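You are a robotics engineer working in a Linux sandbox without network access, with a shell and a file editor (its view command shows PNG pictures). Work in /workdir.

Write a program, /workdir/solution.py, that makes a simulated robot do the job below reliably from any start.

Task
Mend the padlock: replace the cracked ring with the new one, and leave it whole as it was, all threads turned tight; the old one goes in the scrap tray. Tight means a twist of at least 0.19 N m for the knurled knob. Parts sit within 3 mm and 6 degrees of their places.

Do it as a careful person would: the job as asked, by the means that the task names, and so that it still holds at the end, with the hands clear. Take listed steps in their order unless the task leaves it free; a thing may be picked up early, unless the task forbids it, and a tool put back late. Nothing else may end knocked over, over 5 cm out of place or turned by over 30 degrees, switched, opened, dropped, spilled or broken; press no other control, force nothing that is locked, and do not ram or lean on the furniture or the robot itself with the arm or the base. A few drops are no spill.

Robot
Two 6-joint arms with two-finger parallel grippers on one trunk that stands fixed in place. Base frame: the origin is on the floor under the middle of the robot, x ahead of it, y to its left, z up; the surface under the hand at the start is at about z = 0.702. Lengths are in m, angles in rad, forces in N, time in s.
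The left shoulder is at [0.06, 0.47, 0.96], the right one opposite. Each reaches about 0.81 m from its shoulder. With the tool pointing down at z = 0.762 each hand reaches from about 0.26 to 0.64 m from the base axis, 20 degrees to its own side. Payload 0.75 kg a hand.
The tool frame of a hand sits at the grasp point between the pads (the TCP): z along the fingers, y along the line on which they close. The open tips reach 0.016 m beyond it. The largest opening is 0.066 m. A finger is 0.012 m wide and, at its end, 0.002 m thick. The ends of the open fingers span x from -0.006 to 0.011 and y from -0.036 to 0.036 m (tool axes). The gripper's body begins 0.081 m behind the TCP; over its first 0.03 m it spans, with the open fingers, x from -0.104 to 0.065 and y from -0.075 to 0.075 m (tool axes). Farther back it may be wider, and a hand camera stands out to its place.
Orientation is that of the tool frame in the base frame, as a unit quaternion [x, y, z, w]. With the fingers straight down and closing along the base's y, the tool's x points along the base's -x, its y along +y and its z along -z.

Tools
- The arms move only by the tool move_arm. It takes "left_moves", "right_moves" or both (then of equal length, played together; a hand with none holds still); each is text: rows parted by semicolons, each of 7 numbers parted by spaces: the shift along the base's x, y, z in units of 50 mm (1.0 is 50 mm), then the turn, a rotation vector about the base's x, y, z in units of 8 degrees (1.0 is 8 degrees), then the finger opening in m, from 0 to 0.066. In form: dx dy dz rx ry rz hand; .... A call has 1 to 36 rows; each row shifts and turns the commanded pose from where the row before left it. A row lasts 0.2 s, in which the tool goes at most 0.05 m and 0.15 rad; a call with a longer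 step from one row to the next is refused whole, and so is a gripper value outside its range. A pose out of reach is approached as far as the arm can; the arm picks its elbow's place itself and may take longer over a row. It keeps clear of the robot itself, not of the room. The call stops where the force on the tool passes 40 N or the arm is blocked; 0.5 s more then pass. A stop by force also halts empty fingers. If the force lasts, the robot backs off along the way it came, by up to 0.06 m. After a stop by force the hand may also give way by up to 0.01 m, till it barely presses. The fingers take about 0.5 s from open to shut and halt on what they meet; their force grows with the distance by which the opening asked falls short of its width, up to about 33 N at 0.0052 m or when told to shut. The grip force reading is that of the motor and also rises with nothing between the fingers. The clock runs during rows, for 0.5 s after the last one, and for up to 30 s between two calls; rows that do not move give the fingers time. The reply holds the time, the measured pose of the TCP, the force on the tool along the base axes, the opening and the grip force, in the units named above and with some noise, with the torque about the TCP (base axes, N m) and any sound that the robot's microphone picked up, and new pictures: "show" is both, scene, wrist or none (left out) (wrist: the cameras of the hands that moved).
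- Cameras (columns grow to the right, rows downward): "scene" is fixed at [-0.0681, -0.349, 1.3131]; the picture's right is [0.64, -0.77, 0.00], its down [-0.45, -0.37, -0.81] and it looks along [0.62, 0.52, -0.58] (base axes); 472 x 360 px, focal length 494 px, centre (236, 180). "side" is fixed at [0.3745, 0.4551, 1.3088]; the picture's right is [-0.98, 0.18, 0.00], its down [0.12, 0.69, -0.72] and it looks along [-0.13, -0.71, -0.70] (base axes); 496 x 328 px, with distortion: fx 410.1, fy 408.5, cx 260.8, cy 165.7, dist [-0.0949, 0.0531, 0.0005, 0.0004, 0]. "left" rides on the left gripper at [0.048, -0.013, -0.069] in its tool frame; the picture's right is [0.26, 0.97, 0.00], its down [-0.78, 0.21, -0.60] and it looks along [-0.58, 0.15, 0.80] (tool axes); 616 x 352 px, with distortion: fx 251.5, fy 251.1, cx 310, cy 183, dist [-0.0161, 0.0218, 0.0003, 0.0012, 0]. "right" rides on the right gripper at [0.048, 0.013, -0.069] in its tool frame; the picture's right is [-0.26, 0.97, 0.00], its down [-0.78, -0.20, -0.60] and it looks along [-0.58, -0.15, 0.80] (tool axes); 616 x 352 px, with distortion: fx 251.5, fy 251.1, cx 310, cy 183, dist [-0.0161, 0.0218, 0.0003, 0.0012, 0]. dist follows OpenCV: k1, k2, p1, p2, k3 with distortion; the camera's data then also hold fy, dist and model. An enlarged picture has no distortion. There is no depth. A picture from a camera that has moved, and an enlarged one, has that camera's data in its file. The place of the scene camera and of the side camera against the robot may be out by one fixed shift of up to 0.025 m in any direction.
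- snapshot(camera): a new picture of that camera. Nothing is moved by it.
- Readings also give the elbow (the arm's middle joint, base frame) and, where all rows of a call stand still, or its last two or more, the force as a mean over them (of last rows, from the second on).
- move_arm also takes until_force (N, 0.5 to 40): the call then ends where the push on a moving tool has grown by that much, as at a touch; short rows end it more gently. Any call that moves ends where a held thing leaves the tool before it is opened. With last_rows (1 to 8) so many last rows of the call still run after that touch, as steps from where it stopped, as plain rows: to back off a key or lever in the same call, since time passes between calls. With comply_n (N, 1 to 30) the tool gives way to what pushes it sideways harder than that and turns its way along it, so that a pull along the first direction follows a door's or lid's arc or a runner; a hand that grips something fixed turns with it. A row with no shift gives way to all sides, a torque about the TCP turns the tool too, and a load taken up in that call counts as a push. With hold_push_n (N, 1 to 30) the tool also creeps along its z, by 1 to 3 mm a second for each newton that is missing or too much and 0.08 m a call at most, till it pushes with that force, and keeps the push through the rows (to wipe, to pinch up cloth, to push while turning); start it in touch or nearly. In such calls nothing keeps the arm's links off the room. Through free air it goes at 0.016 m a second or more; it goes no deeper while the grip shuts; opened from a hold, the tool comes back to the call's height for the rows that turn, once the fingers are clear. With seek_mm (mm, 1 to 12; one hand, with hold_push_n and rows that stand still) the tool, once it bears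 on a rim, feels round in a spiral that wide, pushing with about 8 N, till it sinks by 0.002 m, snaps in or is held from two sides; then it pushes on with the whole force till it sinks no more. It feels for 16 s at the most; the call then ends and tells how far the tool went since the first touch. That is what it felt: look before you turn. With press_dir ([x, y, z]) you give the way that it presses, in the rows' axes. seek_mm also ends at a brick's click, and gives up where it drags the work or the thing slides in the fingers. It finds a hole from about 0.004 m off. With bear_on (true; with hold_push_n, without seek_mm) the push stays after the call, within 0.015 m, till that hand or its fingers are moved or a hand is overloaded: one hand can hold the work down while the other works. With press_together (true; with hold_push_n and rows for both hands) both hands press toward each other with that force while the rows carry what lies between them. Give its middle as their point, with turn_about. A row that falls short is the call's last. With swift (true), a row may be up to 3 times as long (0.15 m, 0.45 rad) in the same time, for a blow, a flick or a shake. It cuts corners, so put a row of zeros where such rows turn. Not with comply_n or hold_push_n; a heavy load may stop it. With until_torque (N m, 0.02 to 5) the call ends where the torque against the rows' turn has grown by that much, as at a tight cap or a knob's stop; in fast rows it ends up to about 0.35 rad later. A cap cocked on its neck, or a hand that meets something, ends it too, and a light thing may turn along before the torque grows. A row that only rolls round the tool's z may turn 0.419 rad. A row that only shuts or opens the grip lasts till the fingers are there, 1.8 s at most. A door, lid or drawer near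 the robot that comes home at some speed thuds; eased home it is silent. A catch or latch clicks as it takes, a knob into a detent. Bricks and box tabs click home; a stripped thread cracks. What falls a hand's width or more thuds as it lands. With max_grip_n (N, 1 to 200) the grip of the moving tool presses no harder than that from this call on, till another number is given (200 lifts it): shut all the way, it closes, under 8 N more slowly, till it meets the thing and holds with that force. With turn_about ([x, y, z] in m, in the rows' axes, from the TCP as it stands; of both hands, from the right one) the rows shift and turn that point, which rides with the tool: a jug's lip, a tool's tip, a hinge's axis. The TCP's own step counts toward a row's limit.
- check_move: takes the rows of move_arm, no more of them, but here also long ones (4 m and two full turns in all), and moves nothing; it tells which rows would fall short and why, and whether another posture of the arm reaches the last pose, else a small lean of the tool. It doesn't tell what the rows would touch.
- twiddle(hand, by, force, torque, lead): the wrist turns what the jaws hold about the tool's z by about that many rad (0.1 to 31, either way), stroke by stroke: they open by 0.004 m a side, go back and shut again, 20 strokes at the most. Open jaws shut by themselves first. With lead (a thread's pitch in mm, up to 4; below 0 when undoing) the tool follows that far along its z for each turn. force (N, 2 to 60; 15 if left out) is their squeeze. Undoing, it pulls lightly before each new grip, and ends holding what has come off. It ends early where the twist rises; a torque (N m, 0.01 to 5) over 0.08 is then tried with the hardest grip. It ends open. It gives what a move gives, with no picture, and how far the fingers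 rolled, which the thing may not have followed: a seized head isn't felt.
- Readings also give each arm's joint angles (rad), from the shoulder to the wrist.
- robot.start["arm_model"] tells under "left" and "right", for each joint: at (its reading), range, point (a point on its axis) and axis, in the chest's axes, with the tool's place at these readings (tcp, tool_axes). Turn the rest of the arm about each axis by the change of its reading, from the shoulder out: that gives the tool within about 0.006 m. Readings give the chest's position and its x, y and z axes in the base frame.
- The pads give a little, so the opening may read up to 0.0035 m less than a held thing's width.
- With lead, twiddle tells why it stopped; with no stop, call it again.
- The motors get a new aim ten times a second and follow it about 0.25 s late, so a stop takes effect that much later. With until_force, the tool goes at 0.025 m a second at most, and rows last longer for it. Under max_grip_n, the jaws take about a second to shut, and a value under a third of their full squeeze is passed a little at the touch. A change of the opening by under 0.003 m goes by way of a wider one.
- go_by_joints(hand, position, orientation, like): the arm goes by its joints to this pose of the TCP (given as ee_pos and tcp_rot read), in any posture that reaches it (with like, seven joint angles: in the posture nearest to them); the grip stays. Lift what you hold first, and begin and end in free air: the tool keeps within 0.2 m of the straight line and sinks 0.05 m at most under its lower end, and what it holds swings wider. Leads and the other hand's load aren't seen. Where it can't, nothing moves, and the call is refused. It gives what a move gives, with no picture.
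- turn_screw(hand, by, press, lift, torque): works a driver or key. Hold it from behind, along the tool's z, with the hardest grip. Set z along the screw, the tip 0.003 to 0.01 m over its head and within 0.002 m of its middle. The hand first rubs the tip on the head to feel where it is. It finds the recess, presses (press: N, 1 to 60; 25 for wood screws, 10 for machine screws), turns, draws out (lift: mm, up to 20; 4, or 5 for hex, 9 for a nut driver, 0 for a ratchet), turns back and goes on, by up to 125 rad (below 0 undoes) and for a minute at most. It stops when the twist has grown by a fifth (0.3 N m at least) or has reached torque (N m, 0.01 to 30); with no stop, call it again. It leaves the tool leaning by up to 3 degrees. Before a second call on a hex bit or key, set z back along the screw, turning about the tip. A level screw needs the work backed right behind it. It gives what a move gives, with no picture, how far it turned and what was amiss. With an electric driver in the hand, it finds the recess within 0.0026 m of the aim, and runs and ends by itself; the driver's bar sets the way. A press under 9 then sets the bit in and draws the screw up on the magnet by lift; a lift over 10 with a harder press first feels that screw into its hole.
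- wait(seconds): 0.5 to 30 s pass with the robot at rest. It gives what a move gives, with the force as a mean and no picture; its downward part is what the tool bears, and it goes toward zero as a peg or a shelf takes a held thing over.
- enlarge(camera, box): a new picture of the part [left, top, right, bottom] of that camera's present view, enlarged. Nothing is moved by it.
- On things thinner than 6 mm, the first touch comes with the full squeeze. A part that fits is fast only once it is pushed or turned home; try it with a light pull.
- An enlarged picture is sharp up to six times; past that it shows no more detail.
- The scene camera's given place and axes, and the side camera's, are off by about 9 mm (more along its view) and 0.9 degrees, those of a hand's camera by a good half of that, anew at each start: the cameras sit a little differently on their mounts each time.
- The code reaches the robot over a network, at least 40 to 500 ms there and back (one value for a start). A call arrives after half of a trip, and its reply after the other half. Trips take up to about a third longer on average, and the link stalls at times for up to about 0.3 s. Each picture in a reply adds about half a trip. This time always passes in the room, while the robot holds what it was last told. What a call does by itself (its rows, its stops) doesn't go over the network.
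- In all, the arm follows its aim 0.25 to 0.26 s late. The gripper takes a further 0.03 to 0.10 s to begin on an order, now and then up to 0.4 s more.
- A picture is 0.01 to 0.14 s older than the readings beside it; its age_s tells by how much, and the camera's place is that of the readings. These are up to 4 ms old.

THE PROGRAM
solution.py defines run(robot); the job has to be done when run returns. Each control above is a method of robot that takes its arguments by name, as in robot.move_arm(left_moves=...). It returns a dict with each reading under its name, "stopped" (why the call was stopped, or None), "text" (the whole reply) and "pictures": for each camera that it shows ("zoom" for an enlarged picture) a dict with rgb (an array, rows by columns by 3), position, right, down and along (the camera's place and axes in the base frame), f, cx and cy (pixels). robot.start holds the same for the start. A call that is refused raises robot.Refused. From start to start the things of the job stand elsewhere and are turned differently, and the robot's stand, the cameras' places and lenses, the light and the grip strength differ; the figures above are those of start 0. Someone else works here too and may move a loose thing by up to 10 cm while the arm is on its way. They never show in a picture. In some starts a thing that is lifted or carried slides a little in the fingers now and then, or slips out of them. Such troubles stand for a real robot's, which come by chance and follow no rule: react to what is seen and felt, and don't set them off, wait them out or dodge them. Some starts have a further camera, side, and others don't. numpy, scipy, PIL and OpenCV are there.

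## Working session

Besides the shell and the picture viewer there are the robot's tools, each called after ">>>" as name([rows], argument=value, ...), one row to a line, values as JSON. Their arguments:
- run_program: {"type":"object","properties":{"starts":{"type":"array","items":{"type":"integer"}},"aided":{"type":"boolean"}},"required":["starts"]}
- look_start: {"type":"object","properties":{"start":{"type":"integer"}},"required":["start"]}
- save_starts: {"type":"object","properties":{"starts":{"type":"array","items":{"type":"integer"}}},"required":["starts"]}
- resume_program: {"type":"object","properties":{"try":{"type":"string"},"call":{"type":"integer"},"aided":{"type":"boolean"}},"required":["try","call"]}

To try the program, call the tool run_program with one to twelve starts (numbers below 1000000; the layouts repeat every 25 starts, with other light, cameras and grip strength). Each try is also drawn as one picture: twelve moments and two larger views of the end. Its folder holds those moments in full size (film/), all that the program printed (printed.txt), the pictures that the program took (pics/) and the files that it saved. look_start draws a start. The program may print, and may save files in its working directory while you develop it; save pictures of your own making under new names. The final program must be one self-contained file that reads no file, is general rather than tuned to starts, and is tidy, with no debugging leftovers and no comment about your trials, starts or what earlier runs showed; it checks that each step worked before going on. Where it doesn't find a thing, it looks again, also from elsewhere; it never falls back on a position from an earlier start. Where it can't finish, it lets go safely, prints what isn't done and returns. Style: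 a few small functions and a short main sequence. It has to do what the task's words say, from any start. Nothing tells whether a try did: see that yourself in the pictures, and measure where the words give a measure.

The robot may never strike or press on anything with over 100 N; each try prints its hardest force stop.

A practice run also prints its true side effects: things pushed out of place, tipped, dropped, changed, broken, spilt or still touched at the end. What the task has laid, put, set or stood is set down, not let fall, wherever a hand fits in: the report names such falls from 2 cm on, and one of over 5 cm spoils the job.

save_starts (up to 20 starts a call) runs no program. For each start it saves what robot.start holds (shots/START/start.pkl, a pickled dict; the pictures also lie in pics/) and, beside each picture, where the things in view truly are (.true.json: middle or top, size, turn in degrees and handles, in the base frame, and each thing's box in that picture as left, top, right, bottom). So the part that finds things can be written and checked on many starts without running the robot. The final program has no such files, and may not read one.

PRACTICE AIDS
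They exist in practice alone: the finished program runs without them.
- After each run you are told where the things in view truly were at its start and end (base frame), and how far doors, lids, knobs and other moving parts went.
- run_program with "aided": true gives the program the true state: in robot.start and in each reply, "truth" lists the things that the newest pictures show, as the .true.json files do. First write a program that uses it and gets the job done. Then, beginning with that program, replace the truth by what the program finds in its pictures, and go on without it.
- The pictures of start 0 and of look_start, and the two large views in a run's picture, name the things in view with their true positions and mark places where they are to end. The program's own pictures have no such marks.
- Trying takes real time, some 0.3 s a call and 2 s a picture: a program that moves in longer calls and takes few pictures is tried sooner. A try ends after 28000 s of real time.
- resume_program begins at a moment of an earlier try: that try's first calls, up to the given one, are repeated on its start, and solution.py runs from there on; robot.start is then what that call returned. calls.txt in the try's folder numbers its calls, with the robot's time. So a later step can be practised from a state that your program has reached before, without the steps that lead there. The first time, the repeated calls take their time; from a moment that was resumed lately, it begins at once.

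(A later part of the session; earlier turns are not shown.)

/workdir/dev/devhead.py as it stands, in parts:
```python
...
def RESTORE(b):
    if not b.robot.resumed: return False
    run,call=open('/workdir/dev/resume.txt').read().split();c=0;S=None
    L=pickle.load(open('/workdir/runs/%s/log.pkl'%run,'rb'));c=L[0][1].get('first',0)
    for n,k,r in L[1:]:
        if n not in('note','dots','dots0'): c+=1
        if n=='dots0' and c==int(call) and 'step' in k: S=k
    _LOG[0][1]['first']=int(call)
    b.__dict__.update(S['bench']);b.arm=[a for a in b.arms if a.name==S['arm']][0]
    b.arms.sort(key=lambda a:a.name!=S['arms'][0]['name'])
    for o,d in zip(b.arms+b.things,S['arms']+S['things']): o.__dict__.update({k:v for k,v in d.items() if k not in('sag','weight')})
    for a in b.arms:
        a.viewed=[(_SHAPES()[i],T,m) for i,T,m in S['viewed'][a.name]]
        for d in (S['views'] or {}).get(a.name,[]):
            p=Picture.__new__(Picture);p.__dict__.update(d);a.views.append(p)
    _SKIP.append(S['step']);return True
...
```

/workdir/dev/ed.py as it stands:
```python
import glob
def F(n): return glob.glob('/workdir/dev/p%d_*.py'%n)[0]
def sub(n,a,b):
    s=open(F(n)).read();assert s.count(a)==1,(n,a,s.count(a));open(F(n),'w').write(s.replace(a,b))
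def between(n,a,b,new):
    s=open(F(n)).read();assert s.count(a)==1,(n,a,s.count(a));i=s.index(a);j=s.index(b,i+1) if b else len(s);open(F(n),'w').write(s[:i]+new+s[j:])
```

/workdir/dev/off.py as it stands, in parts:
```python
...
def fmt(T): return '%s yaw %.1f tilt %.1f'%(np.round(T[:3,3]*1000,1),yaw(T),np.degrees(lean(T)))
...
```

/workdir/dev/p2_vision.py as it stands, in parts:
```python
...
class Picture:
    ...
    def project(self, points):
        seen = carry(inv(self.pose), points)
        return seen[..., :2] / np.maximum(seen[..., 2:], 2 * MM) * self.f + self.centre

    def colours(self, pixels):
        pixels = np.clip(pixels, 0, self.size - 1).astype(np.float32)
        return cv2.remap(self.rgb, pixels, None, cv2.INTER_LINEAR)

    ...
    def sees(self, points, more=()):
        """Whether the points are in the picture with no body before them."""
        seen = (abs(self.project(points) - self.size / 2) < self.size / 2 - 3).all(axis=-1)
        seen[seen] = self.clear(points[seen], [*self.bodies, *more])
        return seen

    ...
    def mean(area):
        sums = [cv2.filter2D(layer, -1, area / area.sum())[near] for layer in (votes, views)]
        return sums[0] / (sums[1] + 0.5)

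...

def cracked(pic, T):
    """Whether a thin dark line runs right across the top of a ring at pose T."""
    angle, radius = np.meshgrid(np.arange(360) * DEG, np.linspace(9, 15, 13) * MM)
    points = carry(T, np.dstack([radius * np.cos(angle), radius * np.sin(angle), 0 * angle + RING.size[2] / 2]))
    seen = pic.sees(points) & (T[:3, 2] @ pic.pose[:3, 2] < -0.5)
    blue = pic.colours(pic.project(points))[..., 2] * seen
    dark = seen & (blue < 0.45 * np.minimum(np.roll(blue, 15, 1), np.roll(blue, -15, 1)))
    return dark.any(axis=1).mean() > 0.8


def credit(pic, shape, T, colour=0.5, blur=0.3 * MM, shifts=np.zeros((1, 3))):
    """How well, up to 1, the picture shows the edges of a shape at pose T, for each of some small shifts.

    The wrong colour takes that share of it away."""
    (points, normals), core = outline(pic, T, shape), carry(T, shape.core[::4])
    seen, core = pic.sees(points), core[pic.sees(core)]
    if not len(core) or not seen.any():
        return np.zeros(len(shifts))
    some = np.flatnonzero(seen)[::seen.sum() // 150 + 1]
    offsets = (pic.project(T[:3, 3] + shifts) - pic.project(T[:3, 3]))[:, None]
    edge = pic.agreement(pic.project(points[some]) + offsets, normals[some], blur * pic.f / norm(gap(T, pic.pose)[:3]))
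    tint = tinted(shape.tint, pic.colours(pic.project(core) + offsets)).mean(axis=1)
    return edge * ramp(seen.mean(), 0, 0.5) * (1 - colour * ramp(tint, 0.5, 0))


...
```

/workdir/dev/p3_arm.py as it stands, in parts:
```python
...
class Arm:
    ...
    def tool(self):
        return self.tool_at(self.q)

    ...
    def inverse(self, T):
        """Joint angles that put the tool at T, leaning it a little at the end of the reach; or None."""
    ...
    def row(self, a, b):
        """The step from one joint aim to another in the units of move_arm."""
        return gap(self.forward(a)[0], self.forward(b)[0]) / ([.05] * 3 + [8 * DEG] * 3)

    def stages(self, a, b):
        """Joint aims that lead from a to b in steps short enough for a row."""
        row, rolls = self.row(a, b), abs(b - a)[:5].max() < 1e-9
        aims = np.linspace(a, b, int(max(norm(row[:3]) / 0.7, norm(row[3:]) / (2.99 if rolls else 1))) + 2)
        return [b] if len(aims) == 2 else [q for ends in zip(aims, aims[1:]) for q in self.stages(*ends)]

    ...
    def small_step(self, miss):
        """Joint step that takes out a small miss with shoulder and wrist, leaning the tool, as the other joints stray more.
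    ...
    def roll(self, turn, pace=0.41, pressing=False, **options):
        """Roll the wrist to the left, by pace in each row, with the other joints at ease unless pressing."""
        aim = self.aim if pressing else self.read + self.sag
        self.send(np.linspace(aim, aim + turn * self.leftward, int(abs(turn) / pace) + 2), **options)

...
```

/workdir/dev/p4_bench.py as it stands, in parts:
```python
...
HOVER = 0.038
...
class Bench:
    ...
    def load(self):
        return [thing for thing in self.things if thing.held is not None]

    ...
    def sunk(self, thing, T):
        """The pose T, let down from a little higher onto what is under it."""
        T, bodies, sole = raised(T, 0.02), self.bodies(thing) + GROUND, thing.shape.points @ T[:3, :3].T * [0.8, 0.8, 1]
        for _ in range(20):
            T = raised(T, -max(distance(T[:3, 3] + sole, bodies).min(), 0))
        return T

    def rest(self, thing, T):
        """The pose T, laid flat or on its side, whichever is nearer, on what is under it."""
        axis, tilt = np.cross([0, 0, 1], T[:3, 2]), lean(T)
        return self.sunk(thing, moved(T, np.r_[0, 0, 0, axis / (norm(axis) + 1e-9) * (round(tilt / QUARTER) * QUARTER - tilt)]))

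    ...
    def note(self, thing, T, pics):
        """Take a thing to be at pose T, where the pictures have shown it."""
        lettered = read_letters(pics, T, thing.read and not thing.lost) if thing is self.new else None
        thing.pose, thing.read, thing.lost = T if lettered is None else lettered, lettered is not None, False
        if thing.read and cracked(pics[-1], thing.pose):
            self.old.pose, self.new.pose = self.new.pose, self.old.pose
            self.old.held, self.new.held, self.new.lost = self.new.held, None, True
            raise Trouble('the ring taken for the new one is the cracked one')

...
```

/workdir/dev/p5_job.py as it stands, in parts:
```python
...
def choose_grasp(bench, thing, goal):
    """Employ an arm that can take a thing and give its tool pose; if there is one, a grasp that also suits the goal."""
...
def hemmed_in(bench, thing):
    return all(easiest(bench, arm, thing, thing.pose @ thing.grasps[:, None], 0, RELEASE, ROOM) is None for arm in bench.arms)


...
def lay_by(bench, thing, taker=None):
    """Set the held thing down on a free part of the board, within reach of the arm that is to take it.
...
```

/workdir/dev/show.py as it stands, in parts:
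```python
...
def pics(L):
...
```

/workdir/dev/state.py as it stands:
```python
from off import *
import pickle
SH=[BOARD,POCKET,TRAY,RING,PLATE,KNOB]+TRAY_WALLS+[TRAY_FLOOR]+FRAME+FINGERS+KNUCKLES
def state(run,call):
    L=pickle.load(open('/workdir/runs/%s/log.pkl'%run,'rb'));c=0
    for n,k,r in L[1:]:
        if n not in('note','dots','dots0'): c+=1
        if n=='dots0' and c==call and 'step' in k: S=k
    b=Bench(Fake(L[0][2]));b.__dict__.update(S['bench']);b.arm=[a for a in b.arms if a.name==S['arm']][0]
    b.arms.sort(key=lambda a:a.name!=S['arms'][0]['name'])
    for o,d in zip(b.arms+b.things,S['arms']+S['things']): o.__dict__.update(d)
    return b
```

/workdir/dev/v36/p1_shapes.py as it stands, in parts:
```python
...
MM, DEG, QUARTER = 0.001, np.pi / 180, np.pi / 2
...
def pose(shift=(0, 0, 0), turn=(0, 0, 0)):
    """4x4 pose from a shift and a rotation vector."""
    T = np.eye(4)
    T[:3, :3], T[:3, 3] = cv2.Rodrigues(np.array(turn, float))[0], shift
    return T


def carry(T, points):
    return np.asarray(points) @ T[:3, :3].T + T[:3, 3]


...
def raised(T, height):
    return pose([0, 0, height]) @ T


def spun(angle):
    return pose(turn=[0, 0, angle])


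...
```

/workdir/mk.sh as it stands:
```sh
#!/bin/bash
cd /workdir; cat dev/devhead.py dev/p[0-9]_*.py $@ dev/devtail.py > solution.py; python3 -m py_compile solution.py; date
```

View /workdir/v/a.png

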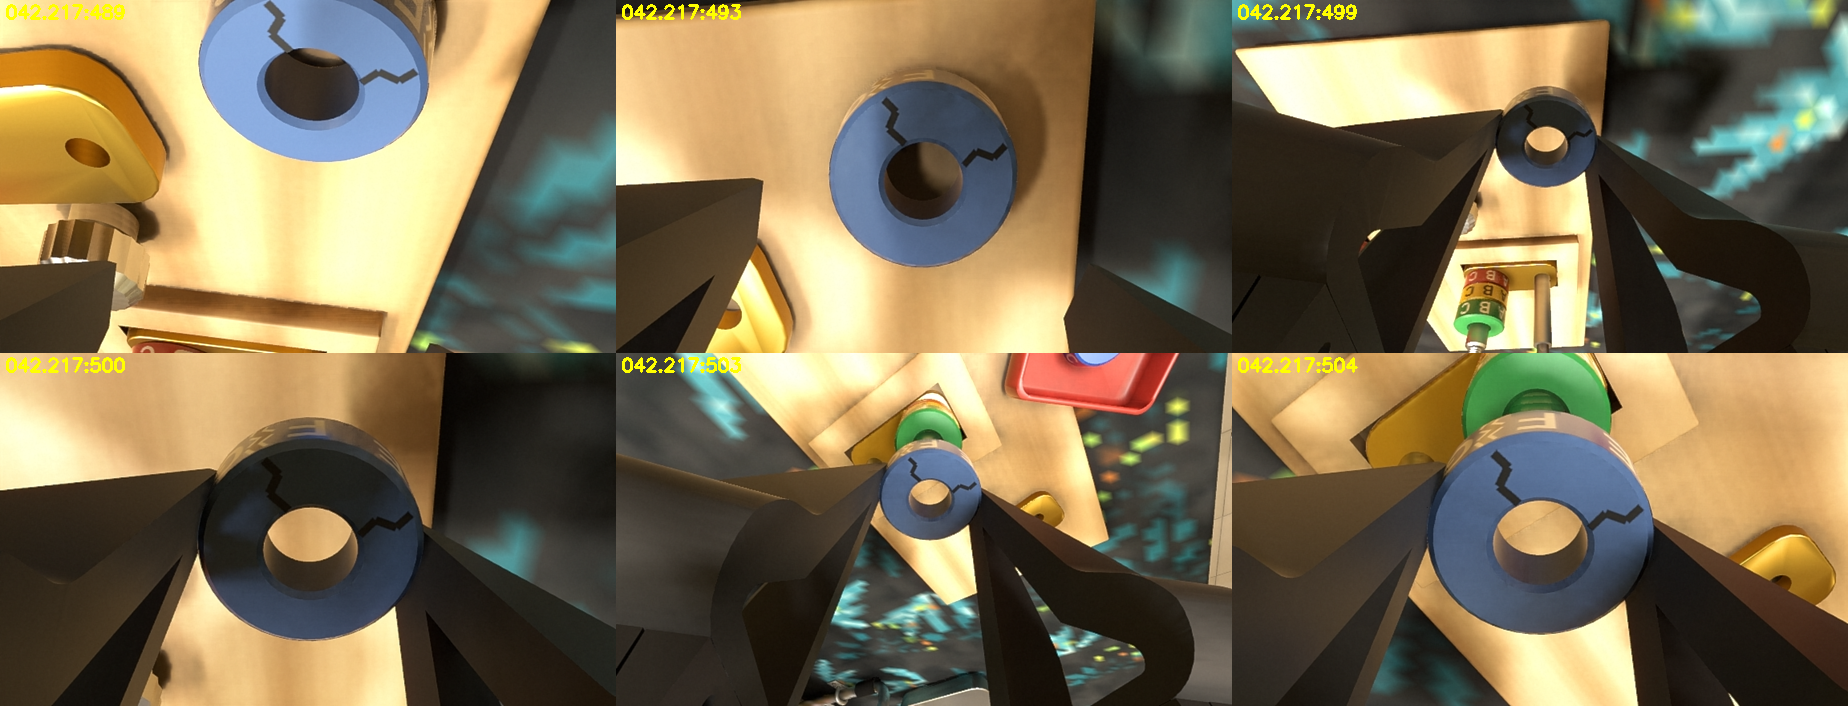

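```bash
cd /workdir && cat > /tmp/e.py <<'E'
exec(open('/workdir/dev/ed.py').read())
between(2,'def cracked(','def credit(','''def cracked(pic, T):
    """Whether a thin dark line runs right across the face that a ring at pose T turns to the camera."""
    (angle, radius), facing = np.meshgrid(np.arange(360) * DEG, np.linspace(9, 15, 13)), -T[:3, 2] @ pic.pose[:3, 2]
    points = carry(T, np.dstack([radius * np.cos(angle), radius * np.sin(angle), np.full(angle.shape, 6 * np.sign(facing))]) * MM)
    seen = pic.sees(points) & (abs(facing) > 0.5)
    blue = pic.colours(pic.project(points))[..., 2] * seen
    dark = seen & (blue < 0.45 * np.minimum(np.roll(blue, 15, 1), np.roll(blue, -15, 1)))
    return dark.any(axis=1).mean() > 0.8


''')
sub(4,'if thing.read and cracked(pics[-1], thing.pose):','if thing is self.new and cracked(pics[-1], T):')
E
python3 /tmp/e.py; ./mk.sh; cd dev; export OMP_NUM_THREADS=1 OPENBLAS_NUM_THREADS=1; cat > t4.py <<'E'
from state import *
b=state('041_start208',271)
b.employ=lambda arm:setattr(b,'arm',arm)
T=choose_grasp(b,b.new,raised(b.new.seat,2*MM));print('208',b.arm.name,fmt(T),b.arm.inverse(T).round(2),b.arm.inverse(raised(T,HOVER)).round(2))
b=state('041_start208',277);a=b.arm
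tgt=a.read+a.sag+a.small_step(np.r_[0,0,.011,0,0,0]);S=[a.aim]+a.stages(a.aim,tgt)
R=np.array([a.row(x,y) for x,y in zip(S,S[1:])]);print('stages',len(R),norm(R[:,:3],axis=1).max(),norm(R[:,3:],axis=1).max())
b=state('041_start201',476);print([(a.name,round(norm(a.shoulder),4)) for a in b.arms])
b.employ=lambda arm:setattr(b,'arm',arm)
T=choose_grasp(b,b.knob,None);b.knob.held=inv(T)@b.knob.pose;print('201 pick',b.arm.name,fmt(T))
b.travel=lambda T:None
import off
def sd(bench,thing,tool): thing.pose,thing.held=bench.rest(thing,tool@thing.held),None
off.set_down=sd
lay_by(b,b.knob);print('laid',fmt(b.knob.pose));T=choose_grasp(b,b.knob,None);print('again',b.arm.name,fmt(T))
E
python3 t4.py; cat mock.py | head -50; timeout 400 python3 mock.py 0 1 6 8 11 18 22 2>&1 | tail -20
```

```text
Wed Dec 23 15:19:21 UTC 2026
208 right [-70.9 125.1  19.6] yaw -127.3 tilt 130.0 [ 1.05  1.    1.36  0.79 -0.13 -0.72] [ 1.05  0.91  1.4   1.21 -0.1  -1.14]
stages 6 0.5193199627999846 0.9862563407616017
[('left', np.float64(0.6516)), ('right', np.float64(0.6421))]
201 pick left [-51.4 -77.7  22.2] yaw 121.7 tilt 155.1
laid [-0. 80. 11.] yaw -24.0 tilt 0.0
again left [ 0.4 79.3 20. ] yaw 120.0 tilt 180.0
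# kinematic mock: tests the planners on all layouts
exec(open('/workdir/dev/off.py').read())
import time
class M:
    Refused=RuntimeError
    def __init__(s,st): s.start=pickle.load(open(f'/workdir/shots/{st}/start.pkl','rb'))
def send(a,aims,**o):
    B.rows+=len(aims)+4
    for q in aims:
        T=a.tool_at(q-a.sag);pts=hand_points(round(max(a.grip,a.opening),3))
        c=distance(carry(T,pts),B.bodies(min(B.things[:4],key=lambda t:norm(t.pose[:3,3]-T[:3,3])-(t.held is not None)))+GROUND).min()
        if c<-.001: B.warn.add('hit %.0f %s'%(c*1000,sys._getframe(2).f_code.co_name))
        if (q!=np.clip(q,*a.limits)).any(): B.warn.add('limit')
    a.stopped=None
    if 'until_torque' in o: B.knob.pose=raised(B.knob.pose,-RISE)
    a.aim=aims[-1];a.read=a.aim-a.sag;a.opening=a.grip;a.twist=1;a.pull=6*(norm(B.knob.pose[:2,3])<.005 and .079<B.knob.pose[2,3]<.088 and a.grip==0)
    if a.grip==0: a.opening=min(B.things,key=lambda t:norm(t.pose[:3,3]-a.tool[:3,3])-(t.held is not None)).shape.size[1]
def jump(a,q): a.aim=q+a.sag;a.read=a.aim-a.sag
Arm.send=send;Arm.jump=jump;FRICTION=FRICTION*0
def inspect(b,t,doubt=None):
    doubt=1
    b.bodies();b.rows+=2
    if t.held is None and doubt is None and t is not b.tray and not (t is b.new and norm(t.pose[:3,3]-b.ring0)<.001): t.pose=b.rest(t,t.pose)
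    t.read=True;t.lost=False
def _find(b,t): t.lost=False
Bench.find=_find;Bench.inspect=inspect;Bench.look=lambda b:None;scene=lambda *a,**k:None
def setup(st,rng=None):
    global B
    tr=shot_truth(st);B=b=Bench(M(st));b.rows=0;b.warn=set();c=np.array(tr['mending board']['centre']);c[2]=.712
    for a in b.arms:a.rough_board=pose(c);a.views=[0]
    b.arms.sort(key=lambda a:norm(a.shoulder));b.employ(b.arms[0])
    for t,n in((b.new,'new ring'),(b.tray,'scrap tray')):
        p=tr[n]['centre']-c;d=np.where(abs(p[:2])-[.085,.17]==(abs(p[:2])-[.085,.17]).max(),np.sign(p[:2]),0)
        t.pose=pose(p,np.cross([0,0,1],[*d,0])*tr[n]['tilt']*DEG)@spun((tr[n]['yaw']+90*(t is b.new))*DEG);t.lost=False
    b.ring0=b.new.pose[:3,3].copy()
    return b
def go(st,b):
    NOTES.clear();t=time.time();out='';arms=''
    try:
        for step, thing in ((set_aside, b.knob), (set_aside, b.plate), (scrap, b.old),(fit_on, b.new), (fit_on, b.plate), (screw_on, b.knob)):
            if not persist(b,step,thing): raise Trouble(thing.name)
            arms+=b.arm.name[0]
        persist(b,withdraw)
    except Trouble as e: out='FAIL %s'%e
    s=' '.join('%s(%d,%d)%s'%(n[0],k['T'][0,3]*1000,k['T'][1,3]*1000,'/%d'%(180.5-lean(k['tool'])/DEG) if lean(k['tool'])<3.1 else '') for n,k in NOTES if n in('pick','set down'))
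    print(st,arms,'%.1fs sim %ds'%(time.time()-t,b.rows*.2),s,out,b.warn or '')
if __name__=='__main__':
  for st in [int(a) for a in sys.argv[1:]] or range(25): go(st,setup(st))
0 rrrrrr 5.2s sim 372s s(0,-80) p(19,0) s(-40,-120) p(0,0) s(-17,103)/15 p(-60,12) p(-39,-119) p(0,-79)  
1 lllrll 5.3s sim 380s s(0,80) p(19,0)/10 s(20,130)/10 p(0,0)/10 s(-106,63)/10 p(-65,-62)/5 p(20,129)/10 p(0,79)  
6 llllll 4.9s sim 370s s(30,130) p(19,0)/15 s(30,80)/15 p(0,0)/10 s(-55,79)/10 p(-98,226)/5 p(30,79)/10 p(30,129)  
8 rrrrrr 6.0s sim 410s s(-50,-130) p(19,0)/10 s(-60,-50)/5 p(0,0)/5 s(21,-96)/5 p(-66,133)/30 s(-60,20)/30 p(-59,20) p(-59,-49)/15 p(-49,-129)  
11 llllll 6.9s sim 410s s(10,70) p(19,0)/10 s(-50,-70)/10 p(0,0)/5 s(-8,133)/5 p(98,-41)/39 s(-60,30)/45 p(-60,30) p(-49,-70)/15 p(10,69)  {'limit'}
18 rrrlrr 5.5s sim 388s s(-60,-20) p(19,0)/15 s(-50,70)/15 p(0,0)/5 s(0,-115)/5 p(12,124)/25 p(-49,70)/15 p(-59,-19)  
22 llllll 4.9s sim 372s s(0,80) p(19,0)/10 s(-30,130)/10 p(0,0)/10 s(-101,23)/10 p(47,112)/5 p(-29,129)/5 p(0,79)  
```

```bash
cd /workdir/dev; export OMP_NUM_THREADS=1 OPENBLAS_NUM_THREADS=1; sed -i "s/o.__dict__.update(d)/o.__dict__.update({k:v for k,v in d.items() if k!='limits'})/" state.py; sed -i "s/if k not in('sag','weight')/if k not in('sag','weight','limits')/" devhead.py; cat > t5.py <<'E'
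from state import *
b=state('041_start208',271)
b.employ=lambda arm:setattr(b,'arm',arm)
T=choose_grasp(b,b.new,raised(b.new.seat,2*MM));print('208',b.arm.name,fmt(T),b.arm.inverse(T).round(2),b.arm.inverse(raised(T,HOVER)).round(2))
b=state('036_start186',188);b.new.lost=False
rng=np.random.default_rng(0);R=[]
for i in range(120):
    p=np.r_[rng.uniform(-.15,.14),rng.uniform(-.22,.22),0]
    b.new.pose=b.sunk(b.new,pose(p)@spun(rng.uniform(0,6)))
    if b.new.pose[2,3]>.008: continue
    r=[]
    for lim in(-1.8,.2):
        for a in b.arms:a.limits[0,4]=lim
        r.append(not hemmed_in(b,b.new))
    R.append(r)
print(len(R),np.sum(R,axis=0))
E
python3 t5.py; cat > t6.py <<'E'
import glob,pickle,os
out=[]
for d in sorted(sum([glob.glob('/workdir/runs/%03d_*'%r) for r in (35,36,41)],[])):
    L=pickle.load(open(d+'/log.pkl','rb'))
    m=min(r[h+'_joint angles'][5] for n,k,r in L[1:] if n=='move_arm' for h in('left','right'))
    out.append('%s:%.2f'%(d[-3:],m));del L
print(' '.join(out))
E
python3 t6.py
```

```text
208 right [-71.7 127.4  20.5] yaw -139.3 tilt 135.0 [ 1.11  1.02  1.25 -1.16  0.29  1.42] [ 1.11  0.93  1.28 -1.    0.32  1.25]
88 [74 74]
150:0.83 151:0.67 156:0.48 158:0.35 161:0.18 168:0.70 169:0.39 170:0.73 171:0.56 172:0.82 173:0.54 174:0.61 175:0.74 176:0.86 181:0.58 183:0.54 186:0.42 191:0.76 193:0.59 195:0.59 196:0.58 197:0.81 198:0.55 199:0.61 201:0.18 206:0.25 208:-0.23 211:-0.35 216:0.64 217:-0.62 218:0.58 219:-0.64 220:0.72 221:0.55 222:-0.44 223:0.41
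```

```bash
cd /workdir && ls && wc dev/p[0-9]_*.py && cat mk.sh && cat dev/resume.txt; cat dev/devhead.py; cat dev/devtail.py
```

```text
__pycache__
a1.py
a2.py
a3.py
a4.py
a5.py
a6.py
a7.py
a8.py
b1.py
b10.py
b11.py
b2.py
b3.py
b4.py
b5.py
b6.py
b7.py
b8.py
b9.py
dev
l.sh
mk.sh
mont.py
pics
runs
shots
solution.py
start0
summ.py
summ2.py
tile.py
v
  159  1222  7351 dev/p1_shapes.py
  242  1848 13771 dev/p2_vision.py
  304  2034 15928 dev/p3_arm.py
  313  2225 17796 dev/p4_bench.py
  436  2305 18494 dev/p5_job.py
 1454  9634 73340 total
#!/bin/bash
cd /workdir; cat dev/devhead.py dev/p[0-9]_*.py $@ dev/devtail.py > solution.py; python3 -m py_compile solution.py; date
041_start217 354
import pickle, traceback
_LOG=[]
class Rec:
    def __init__(s,robot):
        s.robot=robot; s.start=robot.start; s.Refused=robot.Refused; s.resumed=robot.start['time']>1
        if s.resumed: s.start=pickle.load(open('/workdir/runs/%s/log.pkl'%open('/workdir/dev/resume.txt').read().split()[0],'rb'))[0][2]
        _LOG.append(('start',{},s.start))
    def __getattr__(s,n):
        f=getattr(s.robot,n)
        def g(**k):
            r=f(**k); _LOG.append((n,k,r)); return r
        return g
def NOTE(n,**k): _LOG.append(('note',k,{'text':n}))
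def DEBUG(pic,pixels,good): _LOG.append(('dots',dict(pixels=pixels.astype('f'),good=good),{'text':''}))
def TRUTH(name):
    for n,k,r in _LOG[::-1]:
        for t in r.get('truth') or []:
            if t['name']==name: return t
_SKIP=[]
def _plain(d): return {k:v for k,v in d.items() if k not in('robot','lens','reply','shape','grasps','grasp','seat','arms','arm','things','knob','plate','old','new','tray','survey','views','viewed','attitudes','least_credit','leeway','blocked')}
def SAVE(b,step,things):
    import copy
    views={a.name:[dict(p.__dict__,bodies=[],streaks={}) for p in a.views] for a in b.arms}
    _LOG.append(('dots0',dict(views=views,viewed={a.name:[(_SHAPES().index(s),T,m) for s,T,m in a.viewed] for a in b.arms},**copy.deepcopy(dict(step=(step.__name__,[t.name for t in things]),bench=_plain(b.__dict__),arm=b.arm and b.arm.name,arms=[_plain(a.__dict__) for a in b.arms],things=[_plain(t.__dict__) for t in b.things]))),{'text':''}))
def _SHAPES(): return [BOARD,POCKET,TRAY,RING,PLATE,KNOB]+TRAY_WALLS+[TRAY_FLOOR]+FRAME+FINGERS+KNUCKLES
def RESTORE(b):
    if not b.robot.resumed: return False
    run,call=open('/workdir/dev/resume.txt').read().split();c=0;S=None
    L=pickle.load(open('/workdir/runs/%s/log.pkl'%run,'rb'));c=L[0][1].get('first',0)
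    for n,k,r in L[1:]:
        if n not in('note','dots','dots0'): c+=1
        if n=='dots0' and c==int(call) and 'step' in k: S=k
    _LOG[0][1]['first']=int(call)
    b.__dict__.update(S['bench']);b.arm=[a for a in b.arms if a.name==S['arm']][0]
    b.arms.sort(key=lambda a:a.name!=S['arms'][0]['name'])
    for o,d in zip(b.arms+b.things,S['arms']+S['things']): o.__dict__.update({k:v for k,v in d.items() if k not in('sag','weight','limits')})
    for a in b.arms:
        a.viewed=[(_SHAPES()[i],T,m) for i,T,m in S['viewed'][a.name]]
        for d in (S['views'] or {}).get(a.name,[]):
            p=Picture.__new__(Picture);p.__dict__.update(d);a.views.append(p)
    _SKIP.append(S['step']);return True
def SKIP(step,things):
    if _SKIP and _SKIP[0]==(step.__name__,[t.name for t in things]): _SKIP.clear()
    return bool(_SKIP)
def _pp(p): return p and dict(p.__dict__,rgb=p.rgb.astype('f2'),streaks={},earlier=_pp(p.earlier),bodies=[(_SHAPES().index(s),P,m) for s,P,m in p.bodies])
def SEEK(b,thing,pics,at,n=[0]):
    n[0]+=1
    if n[0]>14: return
    import copy
    _LOG.append(('dots0',dict(seek=thing.name,at=at,pics=[_pp(p) for p in pics],frame=b.frame,things=copy.deepcopy([_plain(t.__dict__) for t in b.things])),{'text':''}))

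_run=run
def run(robot):
    try: _run(Rec(robot))
    except Exception as e: print('CRASH',repr(e),[(f.name,f.lineno) for f in traceback.extract_tb(e.__traceback__)][2:])
    finally: pickle.dump(_LOG,open('log.pkl','wb'))
```

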